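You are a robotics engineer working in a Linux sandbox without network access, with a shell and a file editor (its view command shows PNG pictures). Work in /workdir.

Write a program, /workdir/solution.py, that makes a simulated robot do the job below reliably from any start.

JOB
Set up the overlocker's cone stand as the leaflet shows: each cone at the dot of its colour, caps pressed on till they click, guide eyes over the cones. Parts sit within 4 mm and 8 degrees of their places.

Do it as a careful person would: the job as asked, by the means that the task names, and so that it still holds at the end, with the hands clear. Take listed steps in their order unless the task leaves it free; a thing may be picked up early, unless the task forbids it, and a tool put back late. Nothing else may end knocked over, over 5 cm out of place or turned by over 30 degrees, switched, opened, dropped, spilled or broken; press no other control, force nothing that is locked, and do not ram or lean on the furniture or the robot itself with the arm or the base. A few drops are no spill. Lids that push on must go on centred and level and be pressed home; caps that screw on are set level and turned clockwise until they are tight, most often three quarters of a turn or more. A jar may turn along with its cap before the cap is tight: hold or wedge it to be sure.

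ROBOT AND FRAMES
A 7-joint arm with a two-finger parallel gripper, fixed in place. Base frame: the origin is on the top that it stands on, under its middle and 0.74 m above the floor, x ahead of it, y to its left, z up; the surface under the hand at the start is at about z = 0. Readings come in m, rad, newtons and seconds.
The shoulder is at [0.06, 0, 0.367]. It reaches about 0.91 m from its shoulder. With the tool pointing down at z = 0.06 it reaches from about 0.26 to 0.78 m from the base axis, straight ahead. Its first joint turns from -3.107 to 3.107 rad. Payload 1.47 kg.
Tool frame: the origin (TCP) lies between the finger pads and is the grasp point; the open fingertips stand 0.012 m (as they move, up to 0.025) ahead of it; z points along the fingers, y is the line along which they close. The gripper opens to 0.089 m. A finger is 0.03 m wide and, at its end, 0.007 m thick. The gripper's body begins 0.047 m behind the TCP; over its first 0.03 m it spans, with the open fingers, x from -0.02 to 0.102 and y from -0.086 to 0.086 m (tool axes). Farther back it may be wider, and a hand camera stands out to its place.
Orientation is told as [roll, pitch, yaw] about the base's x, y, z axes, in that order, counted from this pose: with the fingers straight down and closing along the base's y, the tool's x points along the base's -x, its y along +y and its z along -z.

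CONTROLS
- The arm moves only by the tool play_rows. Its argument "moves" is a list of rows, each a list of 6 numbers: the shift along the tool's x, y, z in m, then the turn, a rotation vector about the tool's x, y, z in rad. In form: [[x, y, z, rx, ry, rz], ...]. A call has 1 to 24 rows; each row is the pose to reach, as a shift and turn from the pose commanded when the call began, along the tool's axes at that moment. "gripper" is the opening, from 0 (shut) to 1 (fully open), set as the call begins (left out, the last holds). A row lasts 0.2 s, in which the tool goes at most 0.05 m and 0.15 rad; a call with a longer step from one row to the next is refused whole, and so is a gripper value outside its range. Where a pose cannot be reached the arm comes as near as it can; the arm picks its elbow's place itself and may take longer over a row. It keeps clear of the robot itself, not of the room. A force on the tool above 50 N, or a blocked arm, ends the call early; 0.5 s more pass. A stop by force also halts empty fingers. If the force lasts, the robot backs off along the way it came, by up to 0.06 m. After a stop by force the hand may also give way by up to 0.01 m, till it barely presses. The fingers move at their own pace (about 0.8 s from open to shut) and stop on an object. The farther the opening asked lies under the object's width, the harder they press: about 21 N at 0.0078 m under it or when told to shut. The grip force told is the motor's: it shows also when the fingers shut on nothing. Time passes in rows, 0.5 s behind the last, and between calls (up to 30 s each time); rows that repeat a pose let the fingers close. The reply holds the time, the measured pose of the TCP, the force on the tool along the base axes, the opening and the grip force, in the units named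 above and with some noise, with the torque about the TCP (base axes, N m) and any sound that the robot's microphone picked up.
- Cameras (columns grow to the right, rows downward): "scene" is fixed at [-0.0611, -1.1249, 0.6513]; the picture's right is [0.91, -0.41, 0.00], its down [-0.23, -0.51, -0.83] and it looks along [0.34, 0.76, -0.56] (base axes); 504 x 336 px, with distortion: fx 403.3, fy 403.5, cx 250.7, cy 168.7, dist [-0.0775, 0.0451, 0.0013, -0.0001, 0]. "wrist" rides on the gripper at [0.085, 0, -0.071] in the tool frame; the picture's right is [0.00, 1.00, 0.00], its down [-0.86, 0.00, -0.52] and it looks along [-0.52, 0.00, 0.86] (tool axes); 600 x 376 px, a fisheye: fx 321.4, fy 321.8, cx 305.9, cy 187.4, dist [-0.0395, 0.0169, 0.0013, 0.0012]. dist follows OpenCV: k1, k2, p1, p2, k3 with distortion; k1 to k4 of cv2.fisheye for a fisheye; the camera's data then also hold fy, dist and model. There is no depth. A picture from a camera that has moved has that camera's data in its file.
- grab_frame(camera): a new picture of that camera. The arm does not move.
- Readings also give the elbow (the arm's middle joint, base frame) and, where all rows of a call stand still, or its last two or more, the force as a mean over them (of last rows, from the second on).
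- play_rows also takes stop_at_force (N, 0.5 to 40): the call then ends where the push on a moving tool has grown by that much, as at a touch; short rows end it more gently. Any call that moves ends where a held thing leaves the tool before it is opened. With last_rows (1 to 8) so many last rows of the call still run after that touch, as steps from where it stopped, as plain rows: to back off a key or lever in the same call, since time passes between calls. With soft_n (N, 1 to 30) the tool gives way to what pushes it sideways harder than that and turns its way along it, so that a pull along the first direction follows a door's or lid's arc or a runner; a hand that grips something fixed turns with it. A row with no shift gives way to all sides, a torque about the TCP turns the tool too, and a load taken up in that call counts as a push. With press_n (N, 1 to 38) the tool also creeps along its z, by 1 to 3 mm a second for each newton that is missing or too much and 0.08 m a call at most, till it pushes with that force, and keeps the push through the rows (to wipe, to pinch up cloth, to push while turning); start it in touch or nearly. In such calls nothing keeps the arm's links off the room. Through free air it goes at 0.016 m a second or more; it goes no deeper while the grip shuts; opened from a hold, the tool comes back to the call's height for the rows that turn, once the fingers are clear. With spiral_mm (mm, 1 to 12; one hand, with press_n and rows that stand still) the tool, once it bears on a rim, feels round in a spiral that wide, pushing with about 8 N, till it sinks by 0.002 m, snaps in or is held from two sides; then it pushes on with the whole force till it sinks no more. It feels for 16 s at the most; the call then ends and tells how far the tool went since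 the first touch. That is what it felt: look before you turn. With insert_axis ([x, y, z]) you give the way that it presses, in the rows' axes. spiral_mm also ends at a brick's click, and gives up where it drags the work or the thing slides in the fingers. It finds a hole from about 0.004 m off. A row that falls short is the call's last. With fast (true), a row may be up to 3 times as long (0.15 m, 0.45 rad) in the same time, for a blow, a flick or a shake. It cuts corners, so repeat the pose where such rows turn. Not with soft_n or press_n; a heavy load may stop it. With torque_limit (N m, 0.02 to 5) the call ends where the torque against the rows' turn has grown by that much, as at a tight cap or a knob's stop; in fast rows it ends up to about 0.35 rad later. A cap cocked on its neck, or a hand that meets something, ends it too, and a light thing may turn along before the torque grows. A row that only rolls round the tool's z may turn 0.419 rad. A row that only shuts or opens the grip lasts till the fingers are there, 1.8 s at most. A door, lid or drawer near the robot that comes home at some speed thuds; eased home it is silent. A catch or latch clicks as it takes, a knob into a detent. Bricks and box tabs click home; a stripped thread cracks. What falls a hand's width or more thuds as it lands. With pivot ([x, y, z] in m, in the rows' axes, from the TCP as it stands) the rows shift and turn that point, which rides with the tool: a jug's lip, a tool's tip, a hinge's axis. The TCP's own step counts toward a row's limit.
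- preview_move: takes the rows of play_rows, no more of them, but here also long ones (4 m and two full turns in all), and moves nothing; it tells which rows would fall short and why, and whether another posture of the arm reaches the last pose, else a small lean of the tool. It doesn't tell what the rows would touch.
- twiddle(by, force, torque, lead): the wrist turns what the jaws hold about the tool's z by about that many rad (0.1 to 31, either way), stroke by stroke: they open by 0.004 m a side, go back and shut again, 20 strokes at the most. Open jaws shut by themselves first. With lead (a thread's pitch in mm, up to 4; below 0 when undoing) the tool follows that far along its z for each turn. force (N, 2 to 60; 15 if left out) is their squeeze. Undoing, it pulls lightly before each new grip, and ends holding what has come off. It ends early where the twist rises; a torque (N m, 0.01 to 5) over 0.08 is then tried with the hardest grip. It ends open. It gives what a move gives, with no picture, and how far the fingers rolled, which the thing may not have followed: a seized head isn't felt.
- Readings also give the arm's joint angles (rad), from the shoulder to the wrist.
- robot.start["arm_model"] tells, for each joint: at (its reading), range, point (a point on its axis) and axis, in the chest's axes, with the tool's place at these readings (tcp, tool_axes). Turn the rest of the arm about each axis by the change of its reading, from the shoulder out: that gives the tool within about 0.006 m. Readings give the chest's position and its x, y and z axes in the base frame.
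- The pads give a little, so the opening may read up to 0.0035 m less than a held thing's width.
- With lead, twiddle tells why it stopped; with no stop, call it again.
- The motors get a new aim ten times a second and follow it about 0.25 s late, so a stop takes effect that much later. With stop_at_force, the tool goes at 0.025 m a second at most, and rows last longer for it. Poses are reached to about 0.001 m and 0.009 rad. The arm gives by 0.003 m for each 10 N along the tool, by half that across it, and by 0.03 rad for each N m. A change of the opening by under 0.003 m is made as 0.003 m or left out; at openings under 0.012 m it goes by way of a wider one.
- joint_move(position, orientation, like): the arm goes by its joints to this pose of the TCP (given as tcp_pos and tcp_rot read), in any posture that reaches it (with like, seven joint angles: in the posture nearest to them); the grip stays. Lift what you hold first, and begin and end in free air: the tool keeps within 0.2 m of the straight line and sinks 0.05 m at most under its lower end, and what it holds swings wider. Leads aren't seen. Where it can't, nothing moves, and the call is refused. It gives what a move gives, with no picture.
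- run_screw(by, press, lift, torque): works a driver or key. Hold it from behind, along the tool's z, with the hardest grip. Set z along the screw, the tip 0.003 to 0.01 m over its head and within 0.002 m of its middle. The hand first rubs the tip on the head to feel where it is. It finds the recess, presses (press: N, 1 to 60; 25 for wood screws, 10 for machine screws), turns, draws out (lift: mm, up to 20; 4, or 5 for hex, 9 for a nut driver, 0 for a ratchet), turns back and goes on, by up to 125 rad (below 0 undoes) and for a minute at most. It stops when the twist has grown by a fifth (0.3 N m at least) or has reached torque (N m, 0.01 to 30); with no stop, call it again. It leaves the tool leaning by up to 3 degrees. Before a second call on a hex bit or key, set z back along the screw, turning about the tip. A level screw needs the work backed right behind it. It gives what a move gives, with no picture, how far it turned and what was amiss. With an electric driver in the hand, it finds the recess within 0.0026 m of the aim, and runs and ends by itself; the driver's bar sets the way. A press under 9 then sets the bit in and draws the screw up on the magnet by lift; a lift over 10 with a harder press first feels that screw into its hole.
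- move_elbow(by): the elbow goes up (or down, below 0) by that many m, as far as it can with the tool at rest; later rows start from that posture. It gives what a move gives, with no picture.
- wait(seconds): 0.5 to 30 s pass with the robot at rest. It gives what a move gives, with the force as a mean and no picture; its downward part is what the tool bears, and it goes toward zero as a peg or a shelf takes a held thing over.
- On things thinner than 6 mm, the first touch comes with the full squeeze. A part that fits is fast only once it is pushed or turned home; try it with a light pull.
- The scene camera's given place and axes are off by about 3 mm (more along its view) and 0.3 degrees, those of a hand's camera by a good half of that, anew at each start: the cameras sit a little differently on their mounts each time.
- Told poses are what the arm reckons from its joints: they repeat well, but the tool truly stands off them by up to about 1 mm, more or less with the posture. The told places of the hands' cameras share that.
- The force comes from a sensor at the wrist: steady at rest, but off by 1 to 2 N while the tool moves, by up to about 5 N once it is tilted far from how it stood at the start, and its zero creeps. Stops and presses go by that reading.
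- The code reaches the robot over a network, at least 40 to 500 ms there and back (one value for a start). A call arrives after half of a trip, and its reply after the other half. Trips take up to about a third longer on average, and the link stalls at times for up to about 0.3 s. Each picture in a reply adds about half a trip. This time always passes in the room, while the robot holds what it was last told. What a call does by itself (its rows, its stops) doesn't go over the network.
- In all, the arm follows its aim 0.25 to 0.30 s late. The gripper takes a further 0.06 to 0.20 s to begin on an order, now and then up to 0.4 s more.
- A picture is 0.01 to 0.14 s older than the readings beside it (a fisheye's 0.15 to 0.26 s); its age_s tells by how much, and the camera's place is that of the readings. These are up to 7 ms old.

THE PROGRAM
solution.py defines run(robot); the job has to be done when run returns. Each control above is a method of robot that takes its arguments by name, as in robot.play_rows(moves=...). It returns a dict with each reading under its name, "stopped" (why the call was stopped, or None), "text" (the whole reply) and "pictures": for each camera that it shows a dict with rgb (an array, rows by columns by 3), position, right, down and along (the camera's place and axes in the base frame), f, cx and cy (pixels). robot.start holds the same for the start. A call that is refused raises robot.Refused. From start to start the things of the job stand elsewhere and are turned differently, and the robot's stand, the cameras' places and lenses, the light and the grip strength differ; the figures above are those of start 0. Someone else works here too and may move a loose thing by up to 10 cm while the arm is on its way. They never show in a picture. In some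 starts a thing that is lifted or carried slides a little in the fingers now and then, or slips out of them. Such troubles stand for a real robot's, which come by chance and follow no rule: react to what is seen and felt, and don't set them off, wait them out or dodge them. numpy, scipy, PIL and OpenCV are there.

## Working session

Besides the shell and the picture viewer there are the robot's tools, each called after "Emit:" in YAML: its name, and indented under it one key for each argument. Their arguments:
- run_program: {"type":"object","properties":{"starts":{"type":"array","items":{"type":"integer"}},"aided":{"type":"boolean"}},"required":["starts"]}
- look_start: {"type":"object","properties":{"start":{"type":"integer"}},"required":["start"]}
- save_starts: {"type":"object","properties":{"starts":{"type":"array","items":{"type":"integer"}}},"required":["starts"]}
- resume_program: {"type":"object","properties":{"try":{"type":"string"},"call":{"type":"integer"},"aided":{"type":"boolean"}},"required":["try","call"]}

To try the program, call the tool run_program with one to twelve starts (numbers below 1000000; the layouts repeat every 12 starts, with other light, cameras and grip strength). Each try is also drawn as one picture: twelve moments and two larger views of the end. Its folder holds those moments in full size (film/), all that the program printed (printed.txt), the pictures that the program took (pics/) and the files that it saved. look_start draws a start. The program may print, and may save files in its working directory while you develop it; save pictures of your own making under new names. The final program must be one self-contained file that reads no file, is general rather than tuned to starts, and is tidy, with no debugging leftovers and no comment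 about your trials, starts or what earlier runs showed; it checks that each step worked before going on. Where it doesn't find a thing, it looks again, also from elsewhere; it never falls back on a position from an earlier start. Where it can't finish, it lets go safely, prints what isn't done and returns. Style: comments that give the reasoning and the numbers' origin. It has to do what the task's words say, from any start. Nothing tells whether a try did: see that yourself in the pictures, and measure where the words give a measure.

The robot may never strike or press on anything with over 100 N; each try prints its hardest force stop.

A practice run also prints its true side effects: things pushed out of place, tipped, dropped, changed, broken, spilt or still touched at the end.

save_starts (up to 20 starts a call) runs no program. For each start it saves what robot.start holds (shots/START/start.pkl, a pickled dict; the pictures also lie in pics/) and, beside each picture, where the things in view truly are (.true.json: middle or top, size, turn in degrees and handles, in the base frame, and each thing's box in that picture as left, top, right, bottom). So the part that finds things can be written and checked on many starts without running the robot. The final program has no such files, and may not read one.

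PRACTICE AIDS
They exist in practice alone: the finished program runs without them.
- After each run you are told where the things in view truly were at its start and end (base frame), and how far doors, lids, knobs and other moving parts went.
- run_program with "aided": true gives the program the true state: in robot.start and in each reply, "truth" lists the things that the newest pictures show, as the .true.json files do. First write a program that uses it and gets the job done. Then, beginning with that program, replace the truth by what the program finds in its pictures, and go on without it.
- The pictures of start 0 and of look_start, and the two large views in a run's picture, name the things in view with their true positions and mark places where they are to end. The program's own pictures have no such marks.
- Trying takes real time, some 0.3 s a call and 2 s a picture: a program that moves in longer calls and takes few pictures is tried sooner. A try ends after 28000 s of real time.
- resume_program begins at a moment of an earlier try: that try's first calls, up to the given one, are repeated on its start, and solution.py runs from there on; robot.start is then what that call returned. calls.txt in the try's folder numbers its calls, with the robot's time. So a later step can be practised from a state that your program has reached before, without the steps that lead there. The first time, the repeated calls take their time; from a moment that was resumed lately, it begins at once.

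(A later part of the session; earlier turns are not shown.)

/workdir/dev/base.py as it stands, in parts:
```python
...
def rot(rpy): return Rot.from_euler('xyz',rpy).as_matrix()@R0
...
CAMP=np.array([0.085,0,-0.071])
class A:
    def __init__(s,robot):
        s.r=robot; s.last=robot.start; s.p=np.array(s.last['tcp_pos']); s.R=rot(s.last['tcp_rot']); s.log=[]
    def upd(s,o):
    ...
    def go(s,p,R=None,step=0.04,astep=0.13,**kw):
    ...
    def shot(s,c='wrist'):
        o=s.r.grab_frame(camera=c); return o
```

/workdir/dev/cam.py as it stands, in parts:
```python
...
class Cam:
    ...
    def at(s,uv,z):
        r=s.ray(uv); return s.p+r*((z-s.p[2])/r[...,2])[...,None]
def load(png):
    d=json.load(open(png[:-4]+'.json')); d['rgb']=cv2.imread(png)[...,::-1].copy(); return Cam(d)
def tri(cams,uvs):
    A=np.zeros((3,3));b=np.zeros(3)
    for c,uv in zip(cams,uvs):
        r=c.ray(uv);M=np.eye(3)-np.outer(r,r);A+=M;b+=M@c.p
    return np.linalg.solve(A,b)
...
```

View /workdir/dev/v.png

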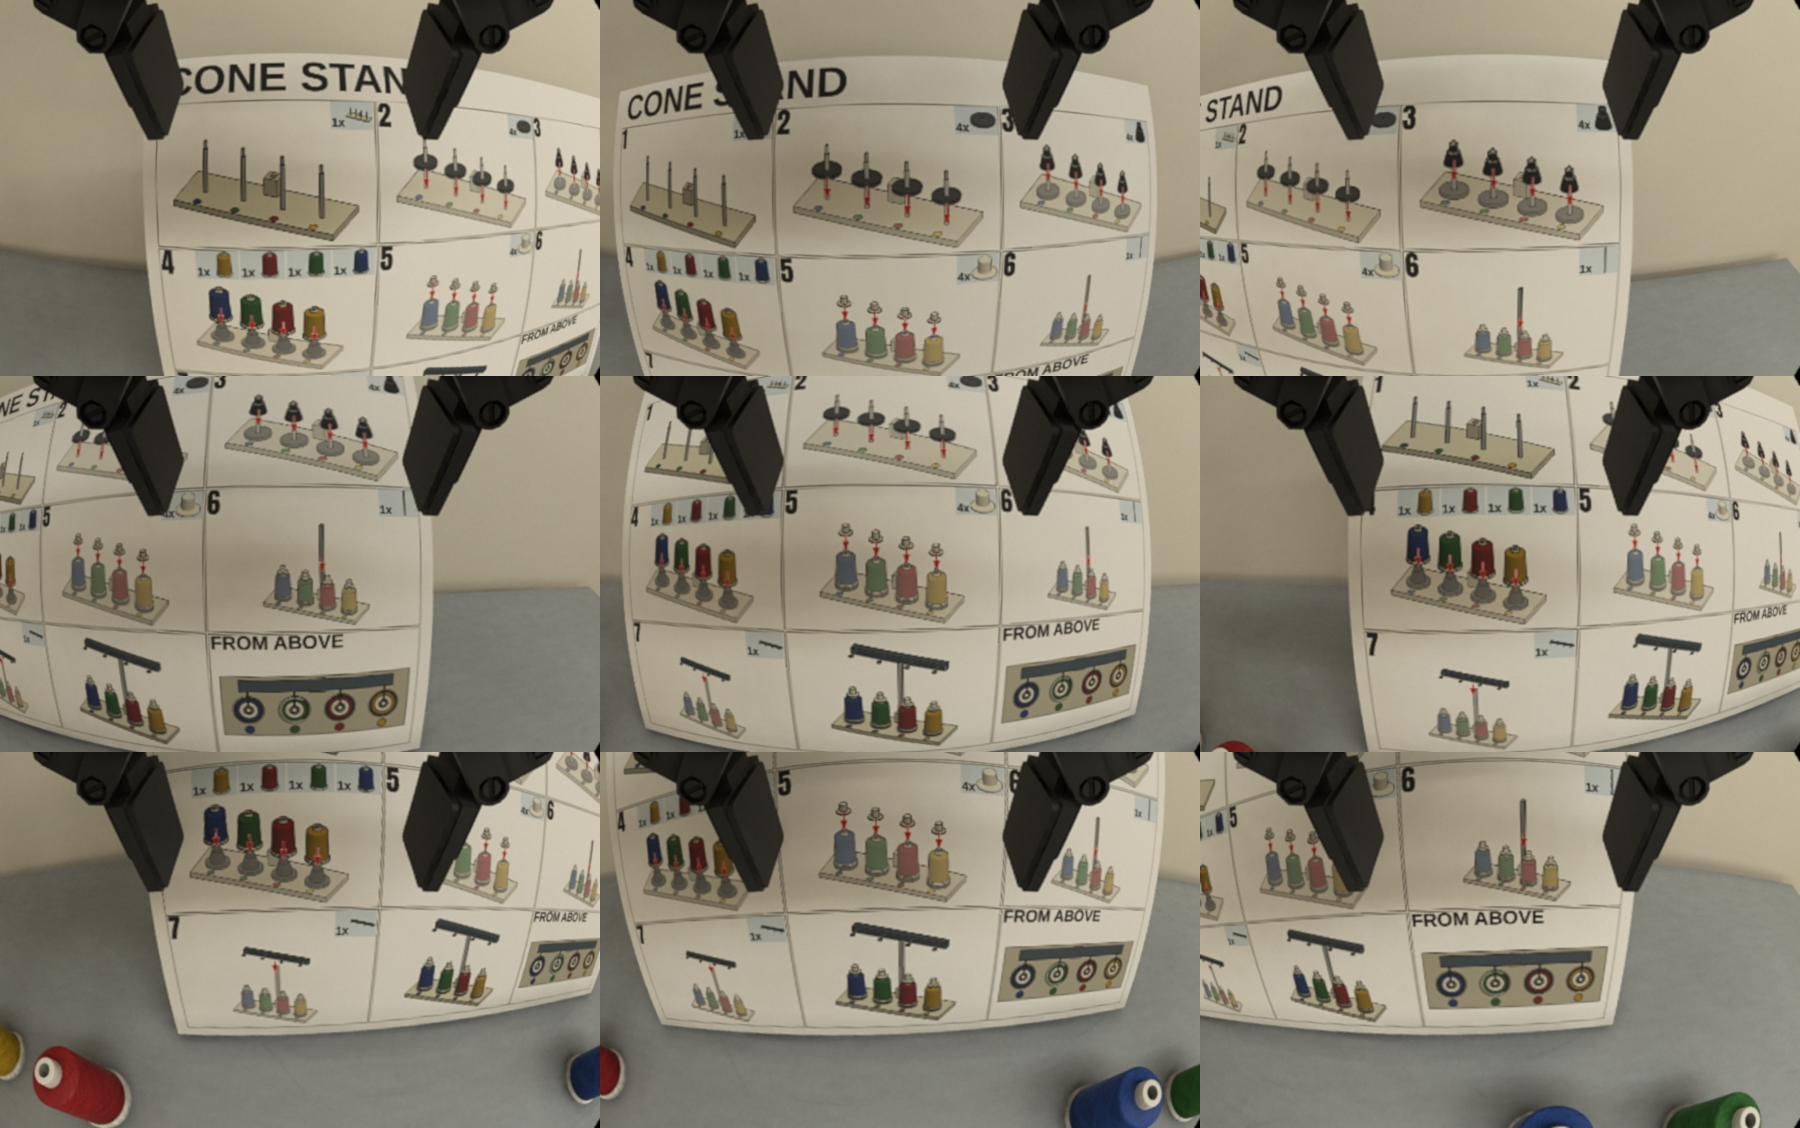

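```bash
cd /workdir; sed -i "s/^        s.last=o; print.*/        s.last=o; s.f.write(str({k:o.get(k) for k in ['t','tcp_pos','tcp_rot','contact_force','moment','width','grip_force','joint angles','stopped']})+'\\\\n'); s.f.flush()/; s/s.log=\[\]/s.f=open('log.txt','w')/" dev/base.py; cat dev/base.py > solution.py; cat >> solution.py <<'EOF'
def run(robot):
    a=A(robot)
    def via(t,d,R,h=0.26):
        c=np.array(t)-R@np.array([-0.5164,0,0.8564])*d; p=c-R@CAMP
        a.go([a.p[0],a.p[1],max(h,a.p[2])]); a.go([p[0],p[1],max(h,p[2])],R); a.go(p); a.go(p); a.shot()
    # plate
    via((0.30,-0.35,0.02),0.26,rot([0,0.5,0]))
    via((0.298,-0.458,0.10),0.14,rot([0,-0.3,0]))
    via((0.298,-0.42,0.06),0.19,rot([0,-0.7,0]))
    via((0.336,-0.35,0.05),0.13,rot([0,0.5,0]))
    via((0.298,-0.458,0.10),0.09,rot([0,0.5,0]))
    # pad, holder
    via((0.256,-0.56,0.004),0.14,rot([0,0.5,-1]))
    via((0.256,-0.56,0.004),0.16,rot([0,-0.3,-0.5]))
    via((0.189,-0.51,0.02),0.14,rot([0,0.5,-1]))
    via((0.189,-0.51,0.02),0.16,rot([0,-0.6,-0.9]))
    # cone
    via((0.434,-0.571,0.07),0.10,rot([0,0.5,-1.2]))
    via((0.423,-0.684,0.04),0.17,rot([0,-0.6,-1.0]))
    # bar
    via((0.126,-0.343,0.01),0.20,rot([0,0.5,-0.4]))
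    via((0.126,-0.343,0.01),0.18,rot([0,-0.4,-0.4]))
    # mast
    via((0.172,-0.709,0.03),0.2,rot([0,-0.1,-1.2]),0.3) if 0 else None
    via((0.172,-0.709,0.12),0.30,rot([0,-0.6,-1.4]))
    via((0.172,-0.709,0.2),0.14,rot([0,-0.1,-1.4]))
    # cap
    via((0.372,-0.02,0.01),0.17,rot([0,0.0,0.0]))
    via((0.33,0.0,0.01),0.25,rot([0,0.5,0.0]))
    via((0.2,0.0,0.01),0.25,rot([0,0.9,0.0]))
    a.shot('scene')
    o=robot.preview_move(moves=[[0,0,0.05,0,0,0],[0.2,0,0.2,0,0,0],[-0.9,0,0.0,0,0,0]])
    print(o)
    print(a.last)
EOF
```

```text
(no output)
```

Emit:
run_program:
  starts: [0]

```text
start 0: the program ran to its end; ended at 122 s after 92 calls; force stops 0; side effects: none; picture: runs/003_start0/film.png
truly, at the start (base frame, m): felt pad middle [0.31, -0.124, 0.004], turned -84.0 degrees; cone holder middle [0.196, -0.13, 0.019], turned -74.0 degrees; thread cone middle [0.434, -0.571, 0.038], turned -67.0 degrees; felt pad middle [0.256, -0.56, 0.004], turned -80.0 degrees; cone holder middle [0.189, -0.51, 0.019], turned -78.0 degrees; thread cone middle [0.423, -0.684, 0.038], turned -102.0 degrees; felt pad middle [0.253, -0.017, 0.004], turned -67.0 degrees; cone holder middle [0.121, -0.15, 0.019], turned -77.0 degrees; thread cone middle [0.444, -0.154, 0.038], turned -120.0 degrees; felt pad middle [0.296, -0.681, 0.004], turned -91.0 degrees; cone holder middle [0.12, -0.607, 0.019], turned -57.0 degrees; thread cone middle [0.457, -0.027, 0.038], turned -72.0 degrees; mast middle [0.172, -0.709, 0.106], turned -91.0 degrees; thread guide bar middle [0.126, -0.343, 0.009], turned -113.0 degrees; cone cap middle [0.177, -0.034, 0.01], turned -94.0 degrees; cone cap middle [0.17, 0.045, 0.01], turned -64.0 degrees
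truly, at the end (base frame, m): felt pad middle [0.31, -0.124, 0.004], turned -84.0 degrees; cone holder middle [0.196, -0.13, 0.019], turned -74.0 degrees; thread cone middle [0.434, -0.571, 0.038], turned -67.0 degrees; felt pad middle [0.256, -0.56, 0.004], turned -80.0 degrees; cone holder middle [0.189, -0.51, 0.019], turned -78.0 degrees; thread cone middle [0.423, -0.684, 0.038], turned -102.0 degrees; felt pad middle [0.253, -0.017, 0.004], turned -67.0 degrees; cone holder middle [0.121, -0.15, 0.019], turned -77.0 degrees; thread cone middle [0.444, -0.154, 0.038], turned -120.0 degrees; felt pad middle [0.296, -0.681, 0.004], turned -91.0 degrees; cone holder middle [0.12, -0.607, 0.019], turned -57.0 degrees; thread cone middle [0.457, -0.027, 0.038], turned -72.0 degrees; mast middle [0.172, -0.709, 0.106], turned -91.0 degrees; thread guide bar middle [0.126, -0.343, 0.009], turned -113.0 degrees; cone cap middle [0.177, -0.034, 0.01], turned -94.0 degrees; cone cap middle [0.17, 0.045, 0.01], turned -64.0 degrees
{'stopped': None, 'text': "would fall short: row 1, 2, 3 (row 1: the arm would meet the robot's body; short by 0.05 m and 0.0 rad; no clear posture reaches the last pose from here)", 'would fall short': "row 1, 2, 3 (row 1: the arm would meet the robot's body; short by 0.05 m and 0.0 rad; no clear posture reaches the last pose from here)", 'pictures': {}}
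{'stopped': None, 'text': "t: 121.0\ntcp_pos: [0.0544, -0.1377, 0.3568]\ntcp_rot: [-0.16, 0.745, -0.147]\ncontact_force: [0.2, 0.6, -0.1]\nmean force: [0.14, 0.49, -0.11]\nmoment: [-0.07, 0.04, 0.06]\nwidth: 0.0888\ngrip_force: 0.2\njoint angles: [-1.332, -1.171, 0.548, 2.808, -0.215, 1.709, 2.054]\nelbow: [0.0272, 0.252, 0.5221]\njoints allow a turn about the tool's z of: [0.0, 0.0]\nchest position: [0.0001, -0.0002, 0.367]\nchest axes: [[1.0, 0.0, 0.0], [0.0, 1.0, 0.0], [0.0, 0.0, 1.0]]", 't': 121.0, 'tcp_pos': [0.0544, -0.1377, 0.3568], 'tcp_rot': [-0.16, 0.745, -0.147], 'contact_force': [0.2, 0.6, -0.1], 'mean force': [0.14, 0.49, -0.11], 'moment': [-0.07, 0.04, 0.06], 'width': 0.0888, 'grip_force': 0.2, 'joint angles': [-1.332, -1.171, 0.548, 2.808, -0.215, 1.709, 2.054], 'elbow': [0.0272, 0.252, 0.5221], "joints allow a turn about the tool's z of": [0.0, 0.0], 'chest position': [0.0001, -0.0002, 0.367], 'chest axes': [[1.0, 0.0, 0.0], [0.0, 1.0, 0.0], [0.0, 0.0, 1.0]], 'pictures': {}}
```

```bash
cd /workdir; cat > dev/mont.py <<'EOF'
import sys,cv2,numpy as np
def mont(ims,cols,out,scale=1):
    h=max(i.shape[0] for i in ims);w=max(i.shape[1] for i in ims)
    ims=[cv2.copyMakeBorder(i,0,h-i.shape[0],0,w-i.shape[1],cv2.BORDER_CONSTANT) for i in ims]
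    while len(ims)%cols: ims.append(ims[0]*0)
    m=np.vstack([np.hstack(ims[i:i+cols]) for i in range(0,len(ims),cols)])
    if scale!=1: m=cv2.resize(m,None,fx=scale,fy=scale,interpolation=cv2.INTER_CUBIC if scale>1 else cv2.INTER_AREA)
    cv2.imwrite(out,m)
if __name__=='__main__':
    ims=[]
    for f in sys.argv[3:]:
        i=cv2.imread(f);cv2.putText(i,f.split('/')[-1][:-4],(3,14),0,0.5,(0,255,255),1);ims.append(i)
    mont(ims,int(sys.argv[1]),'/workdir/dev/v.png',float(sys.argv[2]))
EOF
ls runs/003_start0/pics/*.png | xargs -n1 basename | tr '\n' ' '; python3 dev/mont.py 3 1 $(ls runs/003_start0/pics/*wrist.png | tail -n +2 | head -12);  python3 - <<'EOF'
L=[eval(l) for l in open('/workdir/runs/003_start0/log.txt')]
for l in L[3::4]: print(l['t'],l['tcp_pos'],l['tcp_rot'],l['joint angles'],l['stopped'])
EOF
```

```text
000_scene.png 000_wrist.png 006_wrist.png 012_wrist.png 018_wrist.png 024_wrist.png 030_wrist.png 036_wrist.png 043_wrist.png 049_wrist.png 055_wrist.png 061_wrist.png 067_wrist.png 073_wrist.png 079_wrist.png 086_wrist.png 091_wrist.png 098_wrist.png 104_wrist.png 110_wrist.png 111_scene.png 5.0 [0.3288, -0.349, 0.1769] [-0.003, 0.499, 0.0] [-0.911, 0.393, 0.171, 1.986, -0.429, 1.187, 2.649] None
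11.0 [0.2952, -0.4579, 0.1506] [-0.002, -0.298, 0.0] [-1.288, 0.37, 0.127, 2.162, 0.454, 0.539, 1.588] None
16.8 [0.2285, -0.4197, 0.1217] [-0.002, -0.7, 0.002] [-1.471, 0.368, 0.049, 2.318, 1.18, 0.742, 0.695] None
24.0 [0.371, -0.3495, 0.0771] [-0.004, 0.505, -0.004] [-0.96, 0.71, 0.286, 1.827, -0.569, 1.114, 2.824] None
30.2 [0.3345, -0.4573, 0.0869] [-0.004, 0.505, -0.003] [-1.065, 0.817, 0.23, 1.59, -0.6, 1.176, 2.623] None
37.1 [0.2934, -0.5475, 0.0406] [-0.003, 0.497, -0.69] [-1.072, 1.314, -0.045, 0.766, -0.148, 1.524, 2.779] None
44.6 [0.2495, -0.5224, 0.0676] [0.0, -0.3, -0.187] [-1.538, 0.679, 0.271, 1.997, 0.29, 0.374, 1.728] None
52.2 [0.2142, -0.5203, 0.0568] [0.0, 0.499, -0.683] [-1.22, 0.986, 0.045, 1.339, -0.283, 1.278, 2.786] None
59.7 [0.1578, -0.4788, 0.0754] [-0.005, -0.602, -0.581] [-1.613, 0.508, 0.176, 2.251, 1.607, 0.37, 0.716] None
66.9 [0.4329, -0.5158, 0.1352] [0.019, 0.344, -0.838] [-0.951, 1.346, 0.063, 0.415, -0.073, 1.726, 3.056] None
74.5 [0.4017, -0.5709, 0.1417] [-0.016, -0.76, -0.635] [-1.604, 0.857, 0.761, 1.798, 1.244, -0.166, 1.241] None
82.1 [0.0752, -0.3835, 0.0891] [-0.112, 0.372, -0.094] [-1.422, 0.291, -0.002, 2.499, -0.902, 0.501, 2.625] None
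89.5 [0.0069, -0.3843, 0.0577] [-0.118, -0.524, 0.007] [-1.386, 0.522, -0.515, 2.365, 1.243, 0.841, 0.209] None
97.2 [0.1147, -0.5541, 0.2408] [0.066, -0.752, -1.087] [-1.021, 0.211, -0.496, 2.241, 1.567, 0.421, 1.323] None
102.2 [0.1968, -0.6987, 0.2838] [0.052, -0.255, -1.054] [-1.075, 0.81, -0.574, 1.157, 0.623, 1.107, 2.496] None
109.6 [0.1577, -0.1764, 0.2317] [-0.122, -0.148, -0.017] [-1.457, -1.323, 0.417, 3.161, 0.56, 1.169, 1.655] None
115.4 [0.1391, -0.1475, 0.2986] [-0.129, 0.349, -0.084] [-1.529, -1.325, 0.707, 2.859, 0.312, 1.524, 1.869] None
121.0 [0.0544, -0.1377, 0.3568] [-0.16, 0.745, -0.147] [-1.332, -1.171, 0.548, 2.808, -0.215, 1.709, 2.054] None
```

View /workdir/dev/v.png

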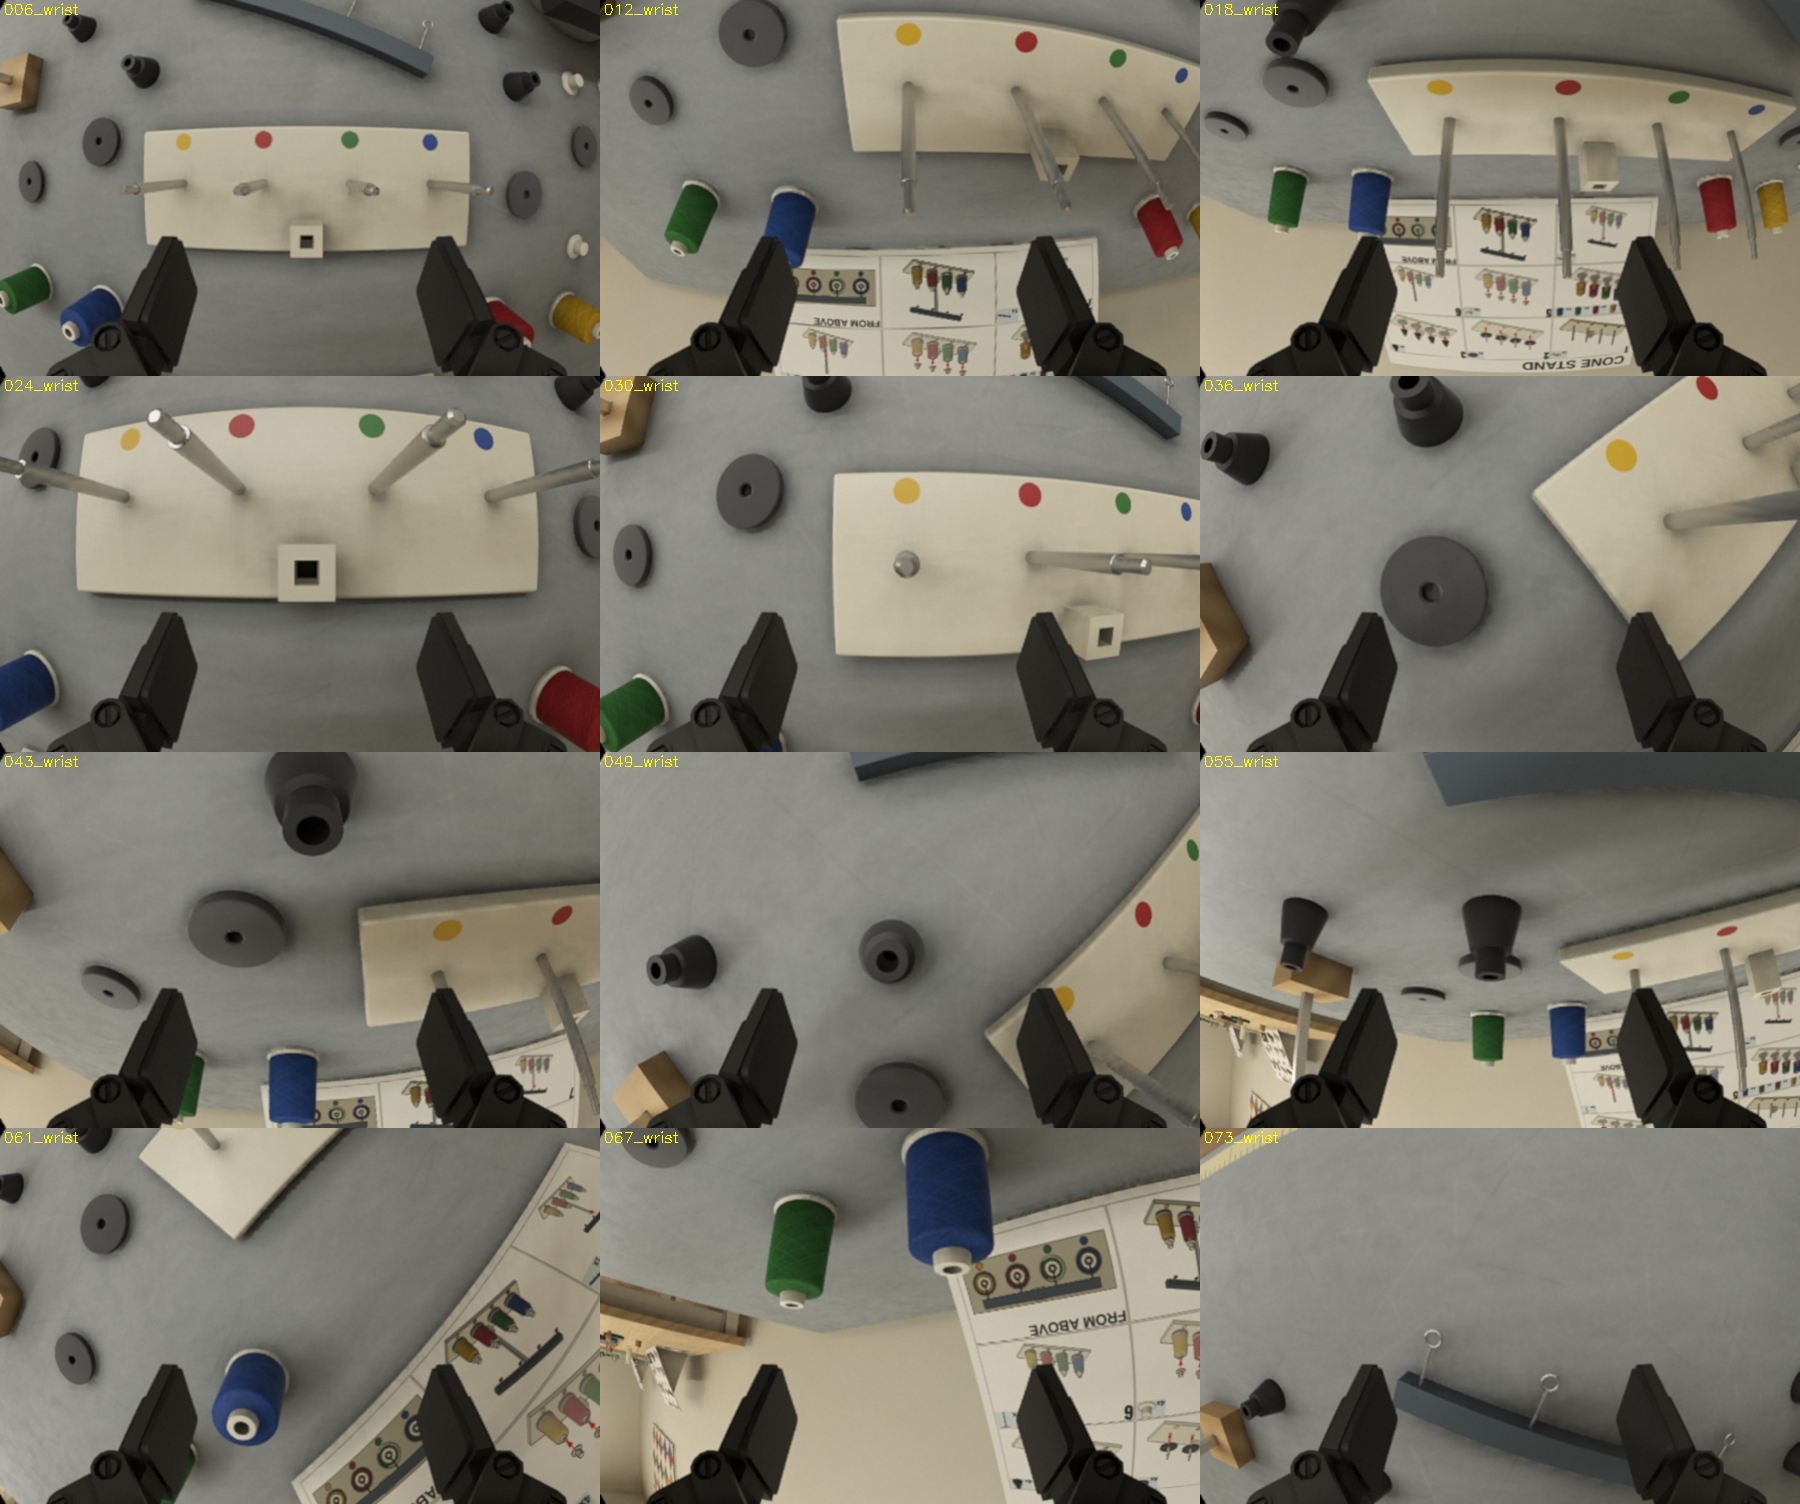

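```bash
cd /workdir/dev; cat > crop.py <<'EOF'
import sys,cv2,numpy as np
from mont import mont
def crop(f,x0,y0,w,h,s,gain=1.0,step=10):
    im=cv2.imread(f) if isinstance(f,str) else f
    M=np.array([[s,0,-x0*s+s/2-.5],[0,s,-y0*s+s/2-.5]],float)
    c=cv2.warpAffine(im,M,(w*s,h*s),flags=cv2.INTER_CUBIC)
    c=(255*(c/255.)**(1/gain)).astype(np.uint8)
    for x in range((x0//step+1)*step,x0+w,step):
        X=int((x-x0+.5)*s); cv2.line(c,(X,0),(X,6),(0,255,255),1); 
        if x%(2*step)==0: cv2.putText(c,str(x),(X-12,18),0,0.4,(0,255,255),1)
    for y in range((y0//step+1)*step,y0+h,step):
        Y=int((y-y0+.5)*s); cv2.line(c,(0,Y),(6,Y),(0,255,255),1)
        if y%(2*step)==0: cv2.putText(c,str(y),(8,Y+4),0,0.4,(0,255,255),1)
    return c
EOF
python3 -c "
from crop import *
P='../runs/003_start0/pics/%03d_wrist.png'
mont([crop(P%24,130,20,120,110,5,1),crop(P%24,250,140,120,110,5),crop(P%30,400,140,160,110,4),crop(P%36,175,155,120,120,5,1.5),crop(P%43,255,0,120,120,5,2),crop(P%55,235,130,120,120,5,2)],3,'v.png')
"; cp v.png v2.png; cd ..; python3 dev/mont.py 3 1 $(ls runs/003_start0/pics/*.png | tail -n 7|head -6)
```

```text
(no output)
```

View /workdir/dev/v2.png

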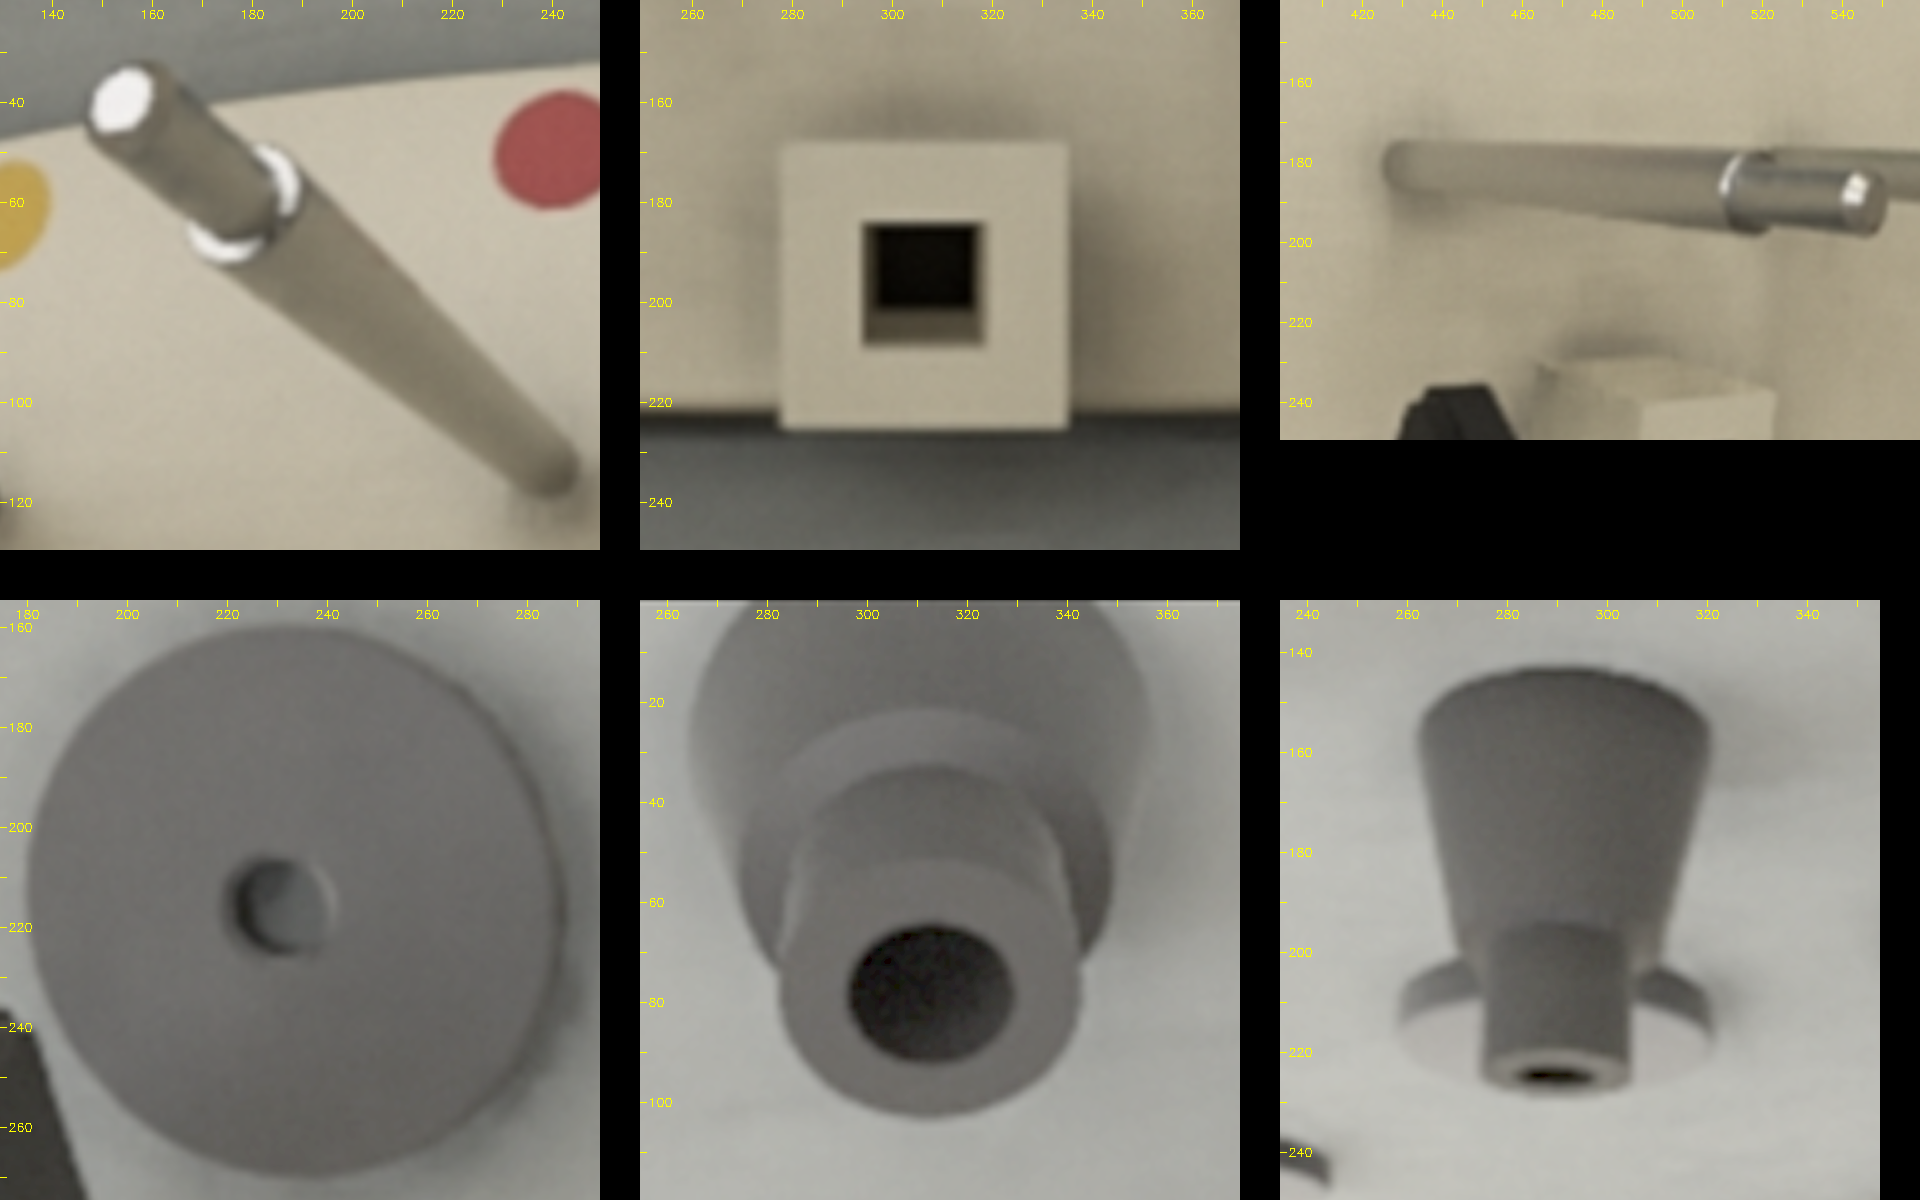

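View /workdir/dev/v.png

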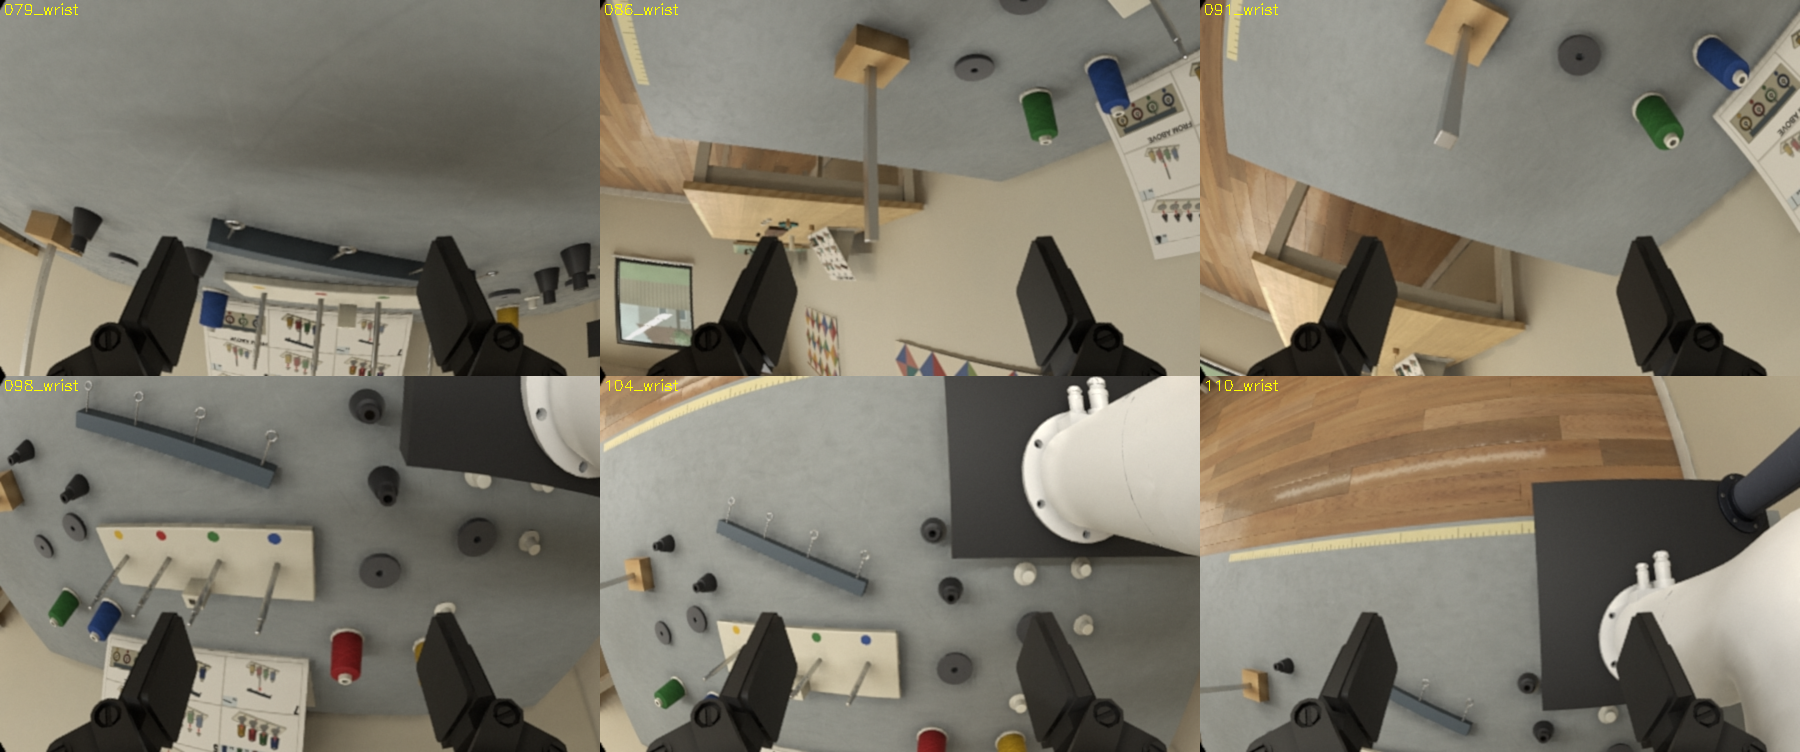

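```bash
cd /workdir/dev; python3 -c "
from cam import *
np.set_printoptions(precision=4,suppress=True)
L=lambda n:load('../runs/003_start0/pics/%03d_wrist.png'%n)
c24,c30,c36,c43,c55,c98,c104,c110,c6=[L(n) for n in (24,30,36,43,55,98,104,110,6)]
top=tri([c24,c30],[(154,39.5),(546,191)]);print('pin2 top',top)
print('foot',tri([c24,c30],[(239.5,113),(431,181)]))
print('shoulder',tri([c24,c30],[(178.5,60),(517,188)]))
d=lambda c,a,b,z:np.linalg.norm(c.at(a,z)-c.at(b,z))
print('top d',d(c24,(150,45),(158.5,33.5),top[2]),'tip d',d(c24,(150,50),(163,33),top[2]-.001),'shaft d',d(c24,(171,70),(186,51),.104))
s=tri([c24,c30],[(306.3,196.5),(505.5,260)]);print('sock',s, d(c24,(294,196),(318.7,196),s[2]), d(c24,(277.5,196),(335.3,196),s[2]))
print('pad',d(c36,(180,213),(286,213),.008),d(c36,(220,216),(241.5,216),.008),c36.at((230.7,216),.008))
print('holder',d(c43,(282.5,78),(343,78),.038),d(c43,(296,78),(329.5,78),.038),c43.at((312.7,78),.038))
for z in (.024,.026,.028): print(z,d(c43,(274.5,52),(349,52),z),c43.at((312,21),z),c43.at((312,32.5),z))
print('stand',tri([c104,c110,c98],[(353,181),(343,333),(408,89)]),c110.at((333,107),.1),c104.at((500,179),.1))
print('dot',c24.at((241,49.5),.01),c24.at((371.5,49.5),.01),c24.at((130,63),.01),c24.at((483,62),.01),d(c24,(228.5,50),(254,50),.01))
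print('dot z',tri([c24,c30],[(241,49.5),(430,118.5)]))
print('corners',[c24.at(p,.01) for p in [(84,58),(529,57),(537,214),(76,214)]])
"; cat > kin.py <<'EOF'
import numpy as np, pickle
from scipy.spatial.transform import Rotation as Rot
np.set_printoptions(precision=4,suppress=True,linewidth=200)
for i in (0,6,7):
    d=pickle.load(open(f'../shots/{i}/start.pkl','rb'));m=d['arm_model']
    P=np.array(m['point']);A=np.array(m['axis']);q=np.array(m['at']);T=np.array(m['tcp']);X=np.array(m['tool_axes'])
    for j in range(6,-1,-1):
        R=Rot.from_rotvec(-q[j]*A[j]/np.linalg.norm(A[j])).as_matrix()
        P[j+1:]=(P[j+1:]-P[j])@R.T+P[j];A[j+1:]=A[j+1:]@R.T;T=R@(T-P[j])+P[j];X=X@R.T
    print(np.c_[P,A],T,X,m['range'])
EOF
python3 kin.py
```

```text
pin2 top [ 0.2981 -0.3861  0.1158]
foot [ 0.2976 -0.3855  0.015 ]
shoulder [ 0.298  -0.3859  0.0997]
top d 0.003441046376763106 tip d 0.005192827968991849 shaft d 0.006511878102944569
sock [ 0.3396 -0.3498  0.047 ] 0.010339843712498825 0.024255965168639843
pad 0.04877670829433669 0.00982722133006138 [ 0.2556 -0.5596  0.008 ]
holder 0.015538732710965888 0.008589157396092893 [ 0.1895 -0.5097  0.038 ]
0.024 0.02171927385483537 [ 0.1785 -0.5077  0.024 ] [ 0.1821 -0.5083  0.024 ]
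0.026 0.021221125371926264 [ 0.1779 -0.5076  0.026 ] [ 0.1813 -0.5082  0.026 ]
0.028 0.020722976889017215 [ 0.1772 -0.5075  0.028 ] [ 0.1806 -0.5081  0.028 ]
stand [ 0.1337 -0.1294  0.1067] [-0.14   -0.1275  0.1   ] [0.1353 0.0225 0.1   ]
dot [ 0.2585 -0.3873  0.01  ] [ 0.2588 -0.3126  0.01  ] [ 0.2585 -0.4616  0.01  ] [ 0.2586 -0.2383  0.01  ] 0.015138055863782291
dot z [ 0.2612 -0.3859  0.0163]
corners [array([ 0.2474, -0.5043,  0.01  ]), array([ 0.2477, -0.1959,  0.01  ]), array([ 0.3555, -0.1963,  0.01  ]), array([ 0.3551, -0.5045,  0.01  ])]
[[ 0.06    0.      0.      0.      0.      1.    ]
 [ 0.06    0.      0.      0.      1.      0.    ]
 [ 0.0601 -0.      0.2931  0.      0.      1.    ]
 [ 0.1125  0.      0.293   0.0001  1.     -0.    ]
 [ 0.0351 -0.      0.6355 -0.      0.      1.    ]
 [ 0.0351 -0.      0.6355  0.0001  1.     -0.0001]
 [-0.041   0.      0.7324 -0.      0.0001  1.    ]] [-0.0409  0.0001  0.8822] [[-1.     -0.     -0.    ]
 [-0.     -1.      0.0001]
 [-0.      0.0001  1.    ]] [[-3.05433, 3.05433], [-2.02458, 2.05949], [-3.05433, 3.05433], [-0.05236, 3.15905], [-3.05433, 3.05433], [-1.65806, 3.10669], [-3.05433, 3.05433]]
[[ 0.06    0.      0.      0.      0.      1.    ]
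 [ 0.06    0.      0.      0.0001  1.      0.    ]
 [ 0.06    0.      0.293   0.      0.      1.    ]
 [ 0.1125  0.      0.293   0.0001  1.      0.    ]
 [ 0.0349  0.      0.6355 -0.     -0.0001  1.    ]
 [ 0.0349  0.      0.6355  0.0001  1.      0.    ]
 [-0.0411 -0.      0.7325 -0.0001 -0.0001  1.    ]] [-0.0412 -0.      0.8823] [[-1.      0.     -0.0001]
 [-0.     -1.     -0.0001]
 [-0.0001 -0.0001  1.    ]] [[-3.05433, 3.05433], [-2.02458, 2.05949], [-3.05433, 3.05433], [-0.05236, 3.15905], [-3.05433, 3.05433], [-1.65806, 3.10669], [-3.05433, 3.05433]]
[[ 0.06    0.      0.      0.      0.      1.    ]
 [ 0.06    0.      0.      0.      1.      0.    ]
 [ 0.06    0.      0.293   0.0001 -0.      1.    ]
 [ 0.1125 -0.      0.293   0.0001  1.      0.    ]
 [ 0.0349 -0.      0.6355 -0.     -0.      0.9999]
 [ 0.0349 -0.      0.6355  0.0001  1.      0.0001]
 [-0.0411 -0.      0.7325 -0.     -0.0001  1.    ]] [-0.0411 -0.      0.8823] [[-1.      0.0001 -0.    ]
 [-0.0001 -1.     -0.0001]
 [-0.     -0.0001  1.    ]] [[-3.05433, 3.05433], [-2.02458, 2.05949], [-3.05433, 3.05433], [-0.05236, 3.15905], [-3.05433, 3.05433], [-1.65806, 3.10669], [-3.05433, 3.05433]]
```

```bash
cd /workdir; cat > dev/base.py <<'EOF'
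import numpy as np, cv2, pickle
from scipy.spatial.transform import Rotation as Rot
np.set_printoptions(precision=4,suppress=True,linewidth=200)
R0=np.diag([-1.,1,-1])
def rot(rpy): return Rot.from_euler('xyz',rpy).as_matrix()@R0
def rpy(R): return Rot.from_matrix(R@R0).as_euler('xyz')
def TR(az,tilt=0,roll=0):
    # az: direction of the camera side; tilt>0: body leans to the camera side
    return rot([0,0,az+np.pi])@Rot.from_euler('y',-tilt).as_matrix()@Rot.from_euler('x',roll).as_matrix()
CAMP=np.array([0.085,0,-0.071])
class A:
    def __init__(s,robot):
        s.r=robot; s.f=open('log.txt','w'); s.upd(robot.start,'start')
    def note(s,*a): s.f.write(' '.join(str(x) for x in a)+'\n'); s.f.flush()
    def upd(s,o,tag=''):
        s.last=o; s.p=np.array(o['tcp_pos']); s.R=rot(o['tcp_rot'])
        s.note(tag,*[o.get(k) for k in ['t','tcp_pos','tcp_rot','contact_force','width','grip_force','joint angles','stopped']],{k:v for k,v in o.items() if k not in ('t','tcp_pos','tcp_rot','contact_force','width','grip_force','joint angles','stopped','text','pictures','truth','moment','elbow','chest position','chest axes','arm_model',"joints allow a turn about the tool's z of")})
        return o
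    def go(s,p,R=None,step=0.04,astep=0.13,hold=1,**kw):
        p=np.array(p,float); R=s.R if R is None else R
        for _ in range(4):
            d=s.R.T@(p-s.p); w=Rot.from_matrix(s.R.T@R).as_rotvec()
            n=max(1,int(np.ceil(max(np.linalg.norm(d)/step,np.linalg.norm(w)/astep)))); m=min(n,24-hold)
            rows=[[float(x) for x in np.r_[d,w]*(i+1)/n] for i in range(m)]
            o=s.upd(s.r.play_rows(moves=rows+rows[-1:]*hold,**kw),'go')
            if o['stopped'] or m==n: return o
    def grip(s,g): return s.upd(s.r.play_rows(moves=[[0]*6]*2,gripper=g),'grip')
    def jm(s,p,R,like=None):
        kw={} if like is None else {'like':[float(x) for x in like]}
        return s.upd(s.r.joint_move(position=[float(x) for x in p],orientation=[float(x) for x in rpy(R)],**kw),'jm')
    def shot(s,c='wrist'):
        o=s.r.grab_frame(camera=c); return o
EOF
cat dev/base.py > solution.py; cat >> solution.py <<'EOF'
def run(robot):
    a=A(robot)
    # hand geometry
    P=[0.1,-0.68,0.40]
    a.go([0.15,-0.55,0.40])
    a.go(P,rot([0,0,-0.35])); a.shot('scene')
    a.grip(0); a.shot('scene'); a.shot(); a.grip(1)
    a.go([0.1,-0.66,0.36],rot([0,0,-0.35-1.0]));
    a.jm([0.1,-0.66,0.36],TR(-1.92),[-1.5,0.6,0,1,0,1.5,0.3]); a.shot('scene')
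    a.go([0.1,-0.66,0.36],TR(-1.92,0.6)); a.shot('scene')
    a.grip(0.55); a.shot('scene'); a.shot()
    a.grip(0.17); a.shot('scene'); a.shot()
    a.go([0.1,-0.66,0.36],TR(-0.35,0,-0.6)); a.shot('scene')
    a.go([0.1,-0.66,0.36],TR(-0.35,0,0))
    # fingertip against the table
    a.go([0.03,-0.45,0.3],TR(-1.5)); a.go([0.03,-0.45,0.04])
    for g in (1,0.8,0.6,0.4,0.2,0):
        a.grip(g); a.go([0.03,-0.45,0.0],step=0.003,stop_at_force=3); a.upd(robot.wait(seconds=0.5),'wait'); a.go([0.03,-0.45,0.035],TR(-1.5))
    a.note('small steps')
    for i in range(4): a.go([0.03,-0.45,0.035],TR(-1.5))
    for d in [0.0003]*4+[-0.0003]*5: a.upd(robot.play_rows(moves=[[d,0,0,0,0,0]]*2),'dx')
    for d in [0.0003]*4+[-0.0003]*5: a.upd(robot.play_rows(moves=[[0,d,0,0,0,0]]*2),'dy')
EOF
```

```text
(no output)
```

Emit:
run_program:
  starts: [0]

```text
start 0: the program ran to its end; ended at 91 s after 69 calls; force stops 0; side effects: none; picture: runs/004_start0/film.png
truly, at the start (base frame, m): felt pad middle [0.31, -0.124, 0.004], turned -84.0 degrees; cone holder middle [0.196, -0.13, 0.019], turned -74.0 degrees; thread cone middle [0.434, -0.571, 0.038], turned -67.0 degrees; felt pad middle [0.256, -0.56, 0.004], turned -80.0 degrees; cone holder middle [0.189, -0.51, 0.019], turned -78.0 degrees; thread cone middle [0.423, -0.684, 0.038], turned -102.0 degrees; felt pad middle [0.253, -0.017, 0.004], turned -67.0 degrees; cone holder middle [0.121, -0.15, 0.019], turned -77.0 degrees; thread cone middle [0.444, -0.154, 0.038], turned -120.0 degrees; felt pad middle [0.296, -0.681, 0.004], turned -91.0 degrees; cone holder middle [0.12, -0.607, 0.019], turned -57.0 degrees; thread cone middle [0.457, -0.027, 0.038], turned -72.0 degrees; mast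 middle [0.172, -0.709, 0.106], turned -91.0 degrees; thread guide bar middle [0.126, -0.343, 0.009], turned -113.0 degrees; cone cap middle [0.177, -0.034, 0.01], turned -94.0 degrees; cone cap middle [0.17, 0.045, 0.01], turned -64.0 degrees
truly, at the end (base frame, m): felt pad middle [0.31, -0.124, 0.004], turned -84.0 degrees; cone holder middle [0.196, -0.13, 0.019], turned -74.0 degrees; thread cone middle [0.434, -0.571, 0.038], turned -67.0 degrees; felt pad middle [0.256, -0.56, 0.004], turned -80.0 degrees; cone holder middle [0.189, -0.51, 0.019], turned -78.0 degrees; thread cone middle [0.423, -0.684, 0.038], turned -102.0 degrees; felt pad middle [0.253, -0.017, 0.004], turned -67.0 degrees; thread cone middle [0.444, -0.154, 0.038], turned -120.0 degrees; felt pad middle [0.296, -0.681, 0.004], turned -91.0 degrees; cone holder middle [0.12, -0.607, 0.019], turned -57.0 degrees; thread cone middle [0.457, -0.027, 0.038], turned -72.0 degrees; mast middle [0.172, -0.709, 0.106], turned -91.0 degrees; thread guide bar middle [0.129, -0.341, 0.009], turned -111.0 degrees; cone cap middle [0.177, -0.034, 0.01], turned -94.0 degrees; cone cap middle [0.251, 0.059, 0.01], turned -61.0 degrees; cone cap middle [0.374, -0.024, 0.01], turned -64.0 degrees
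```

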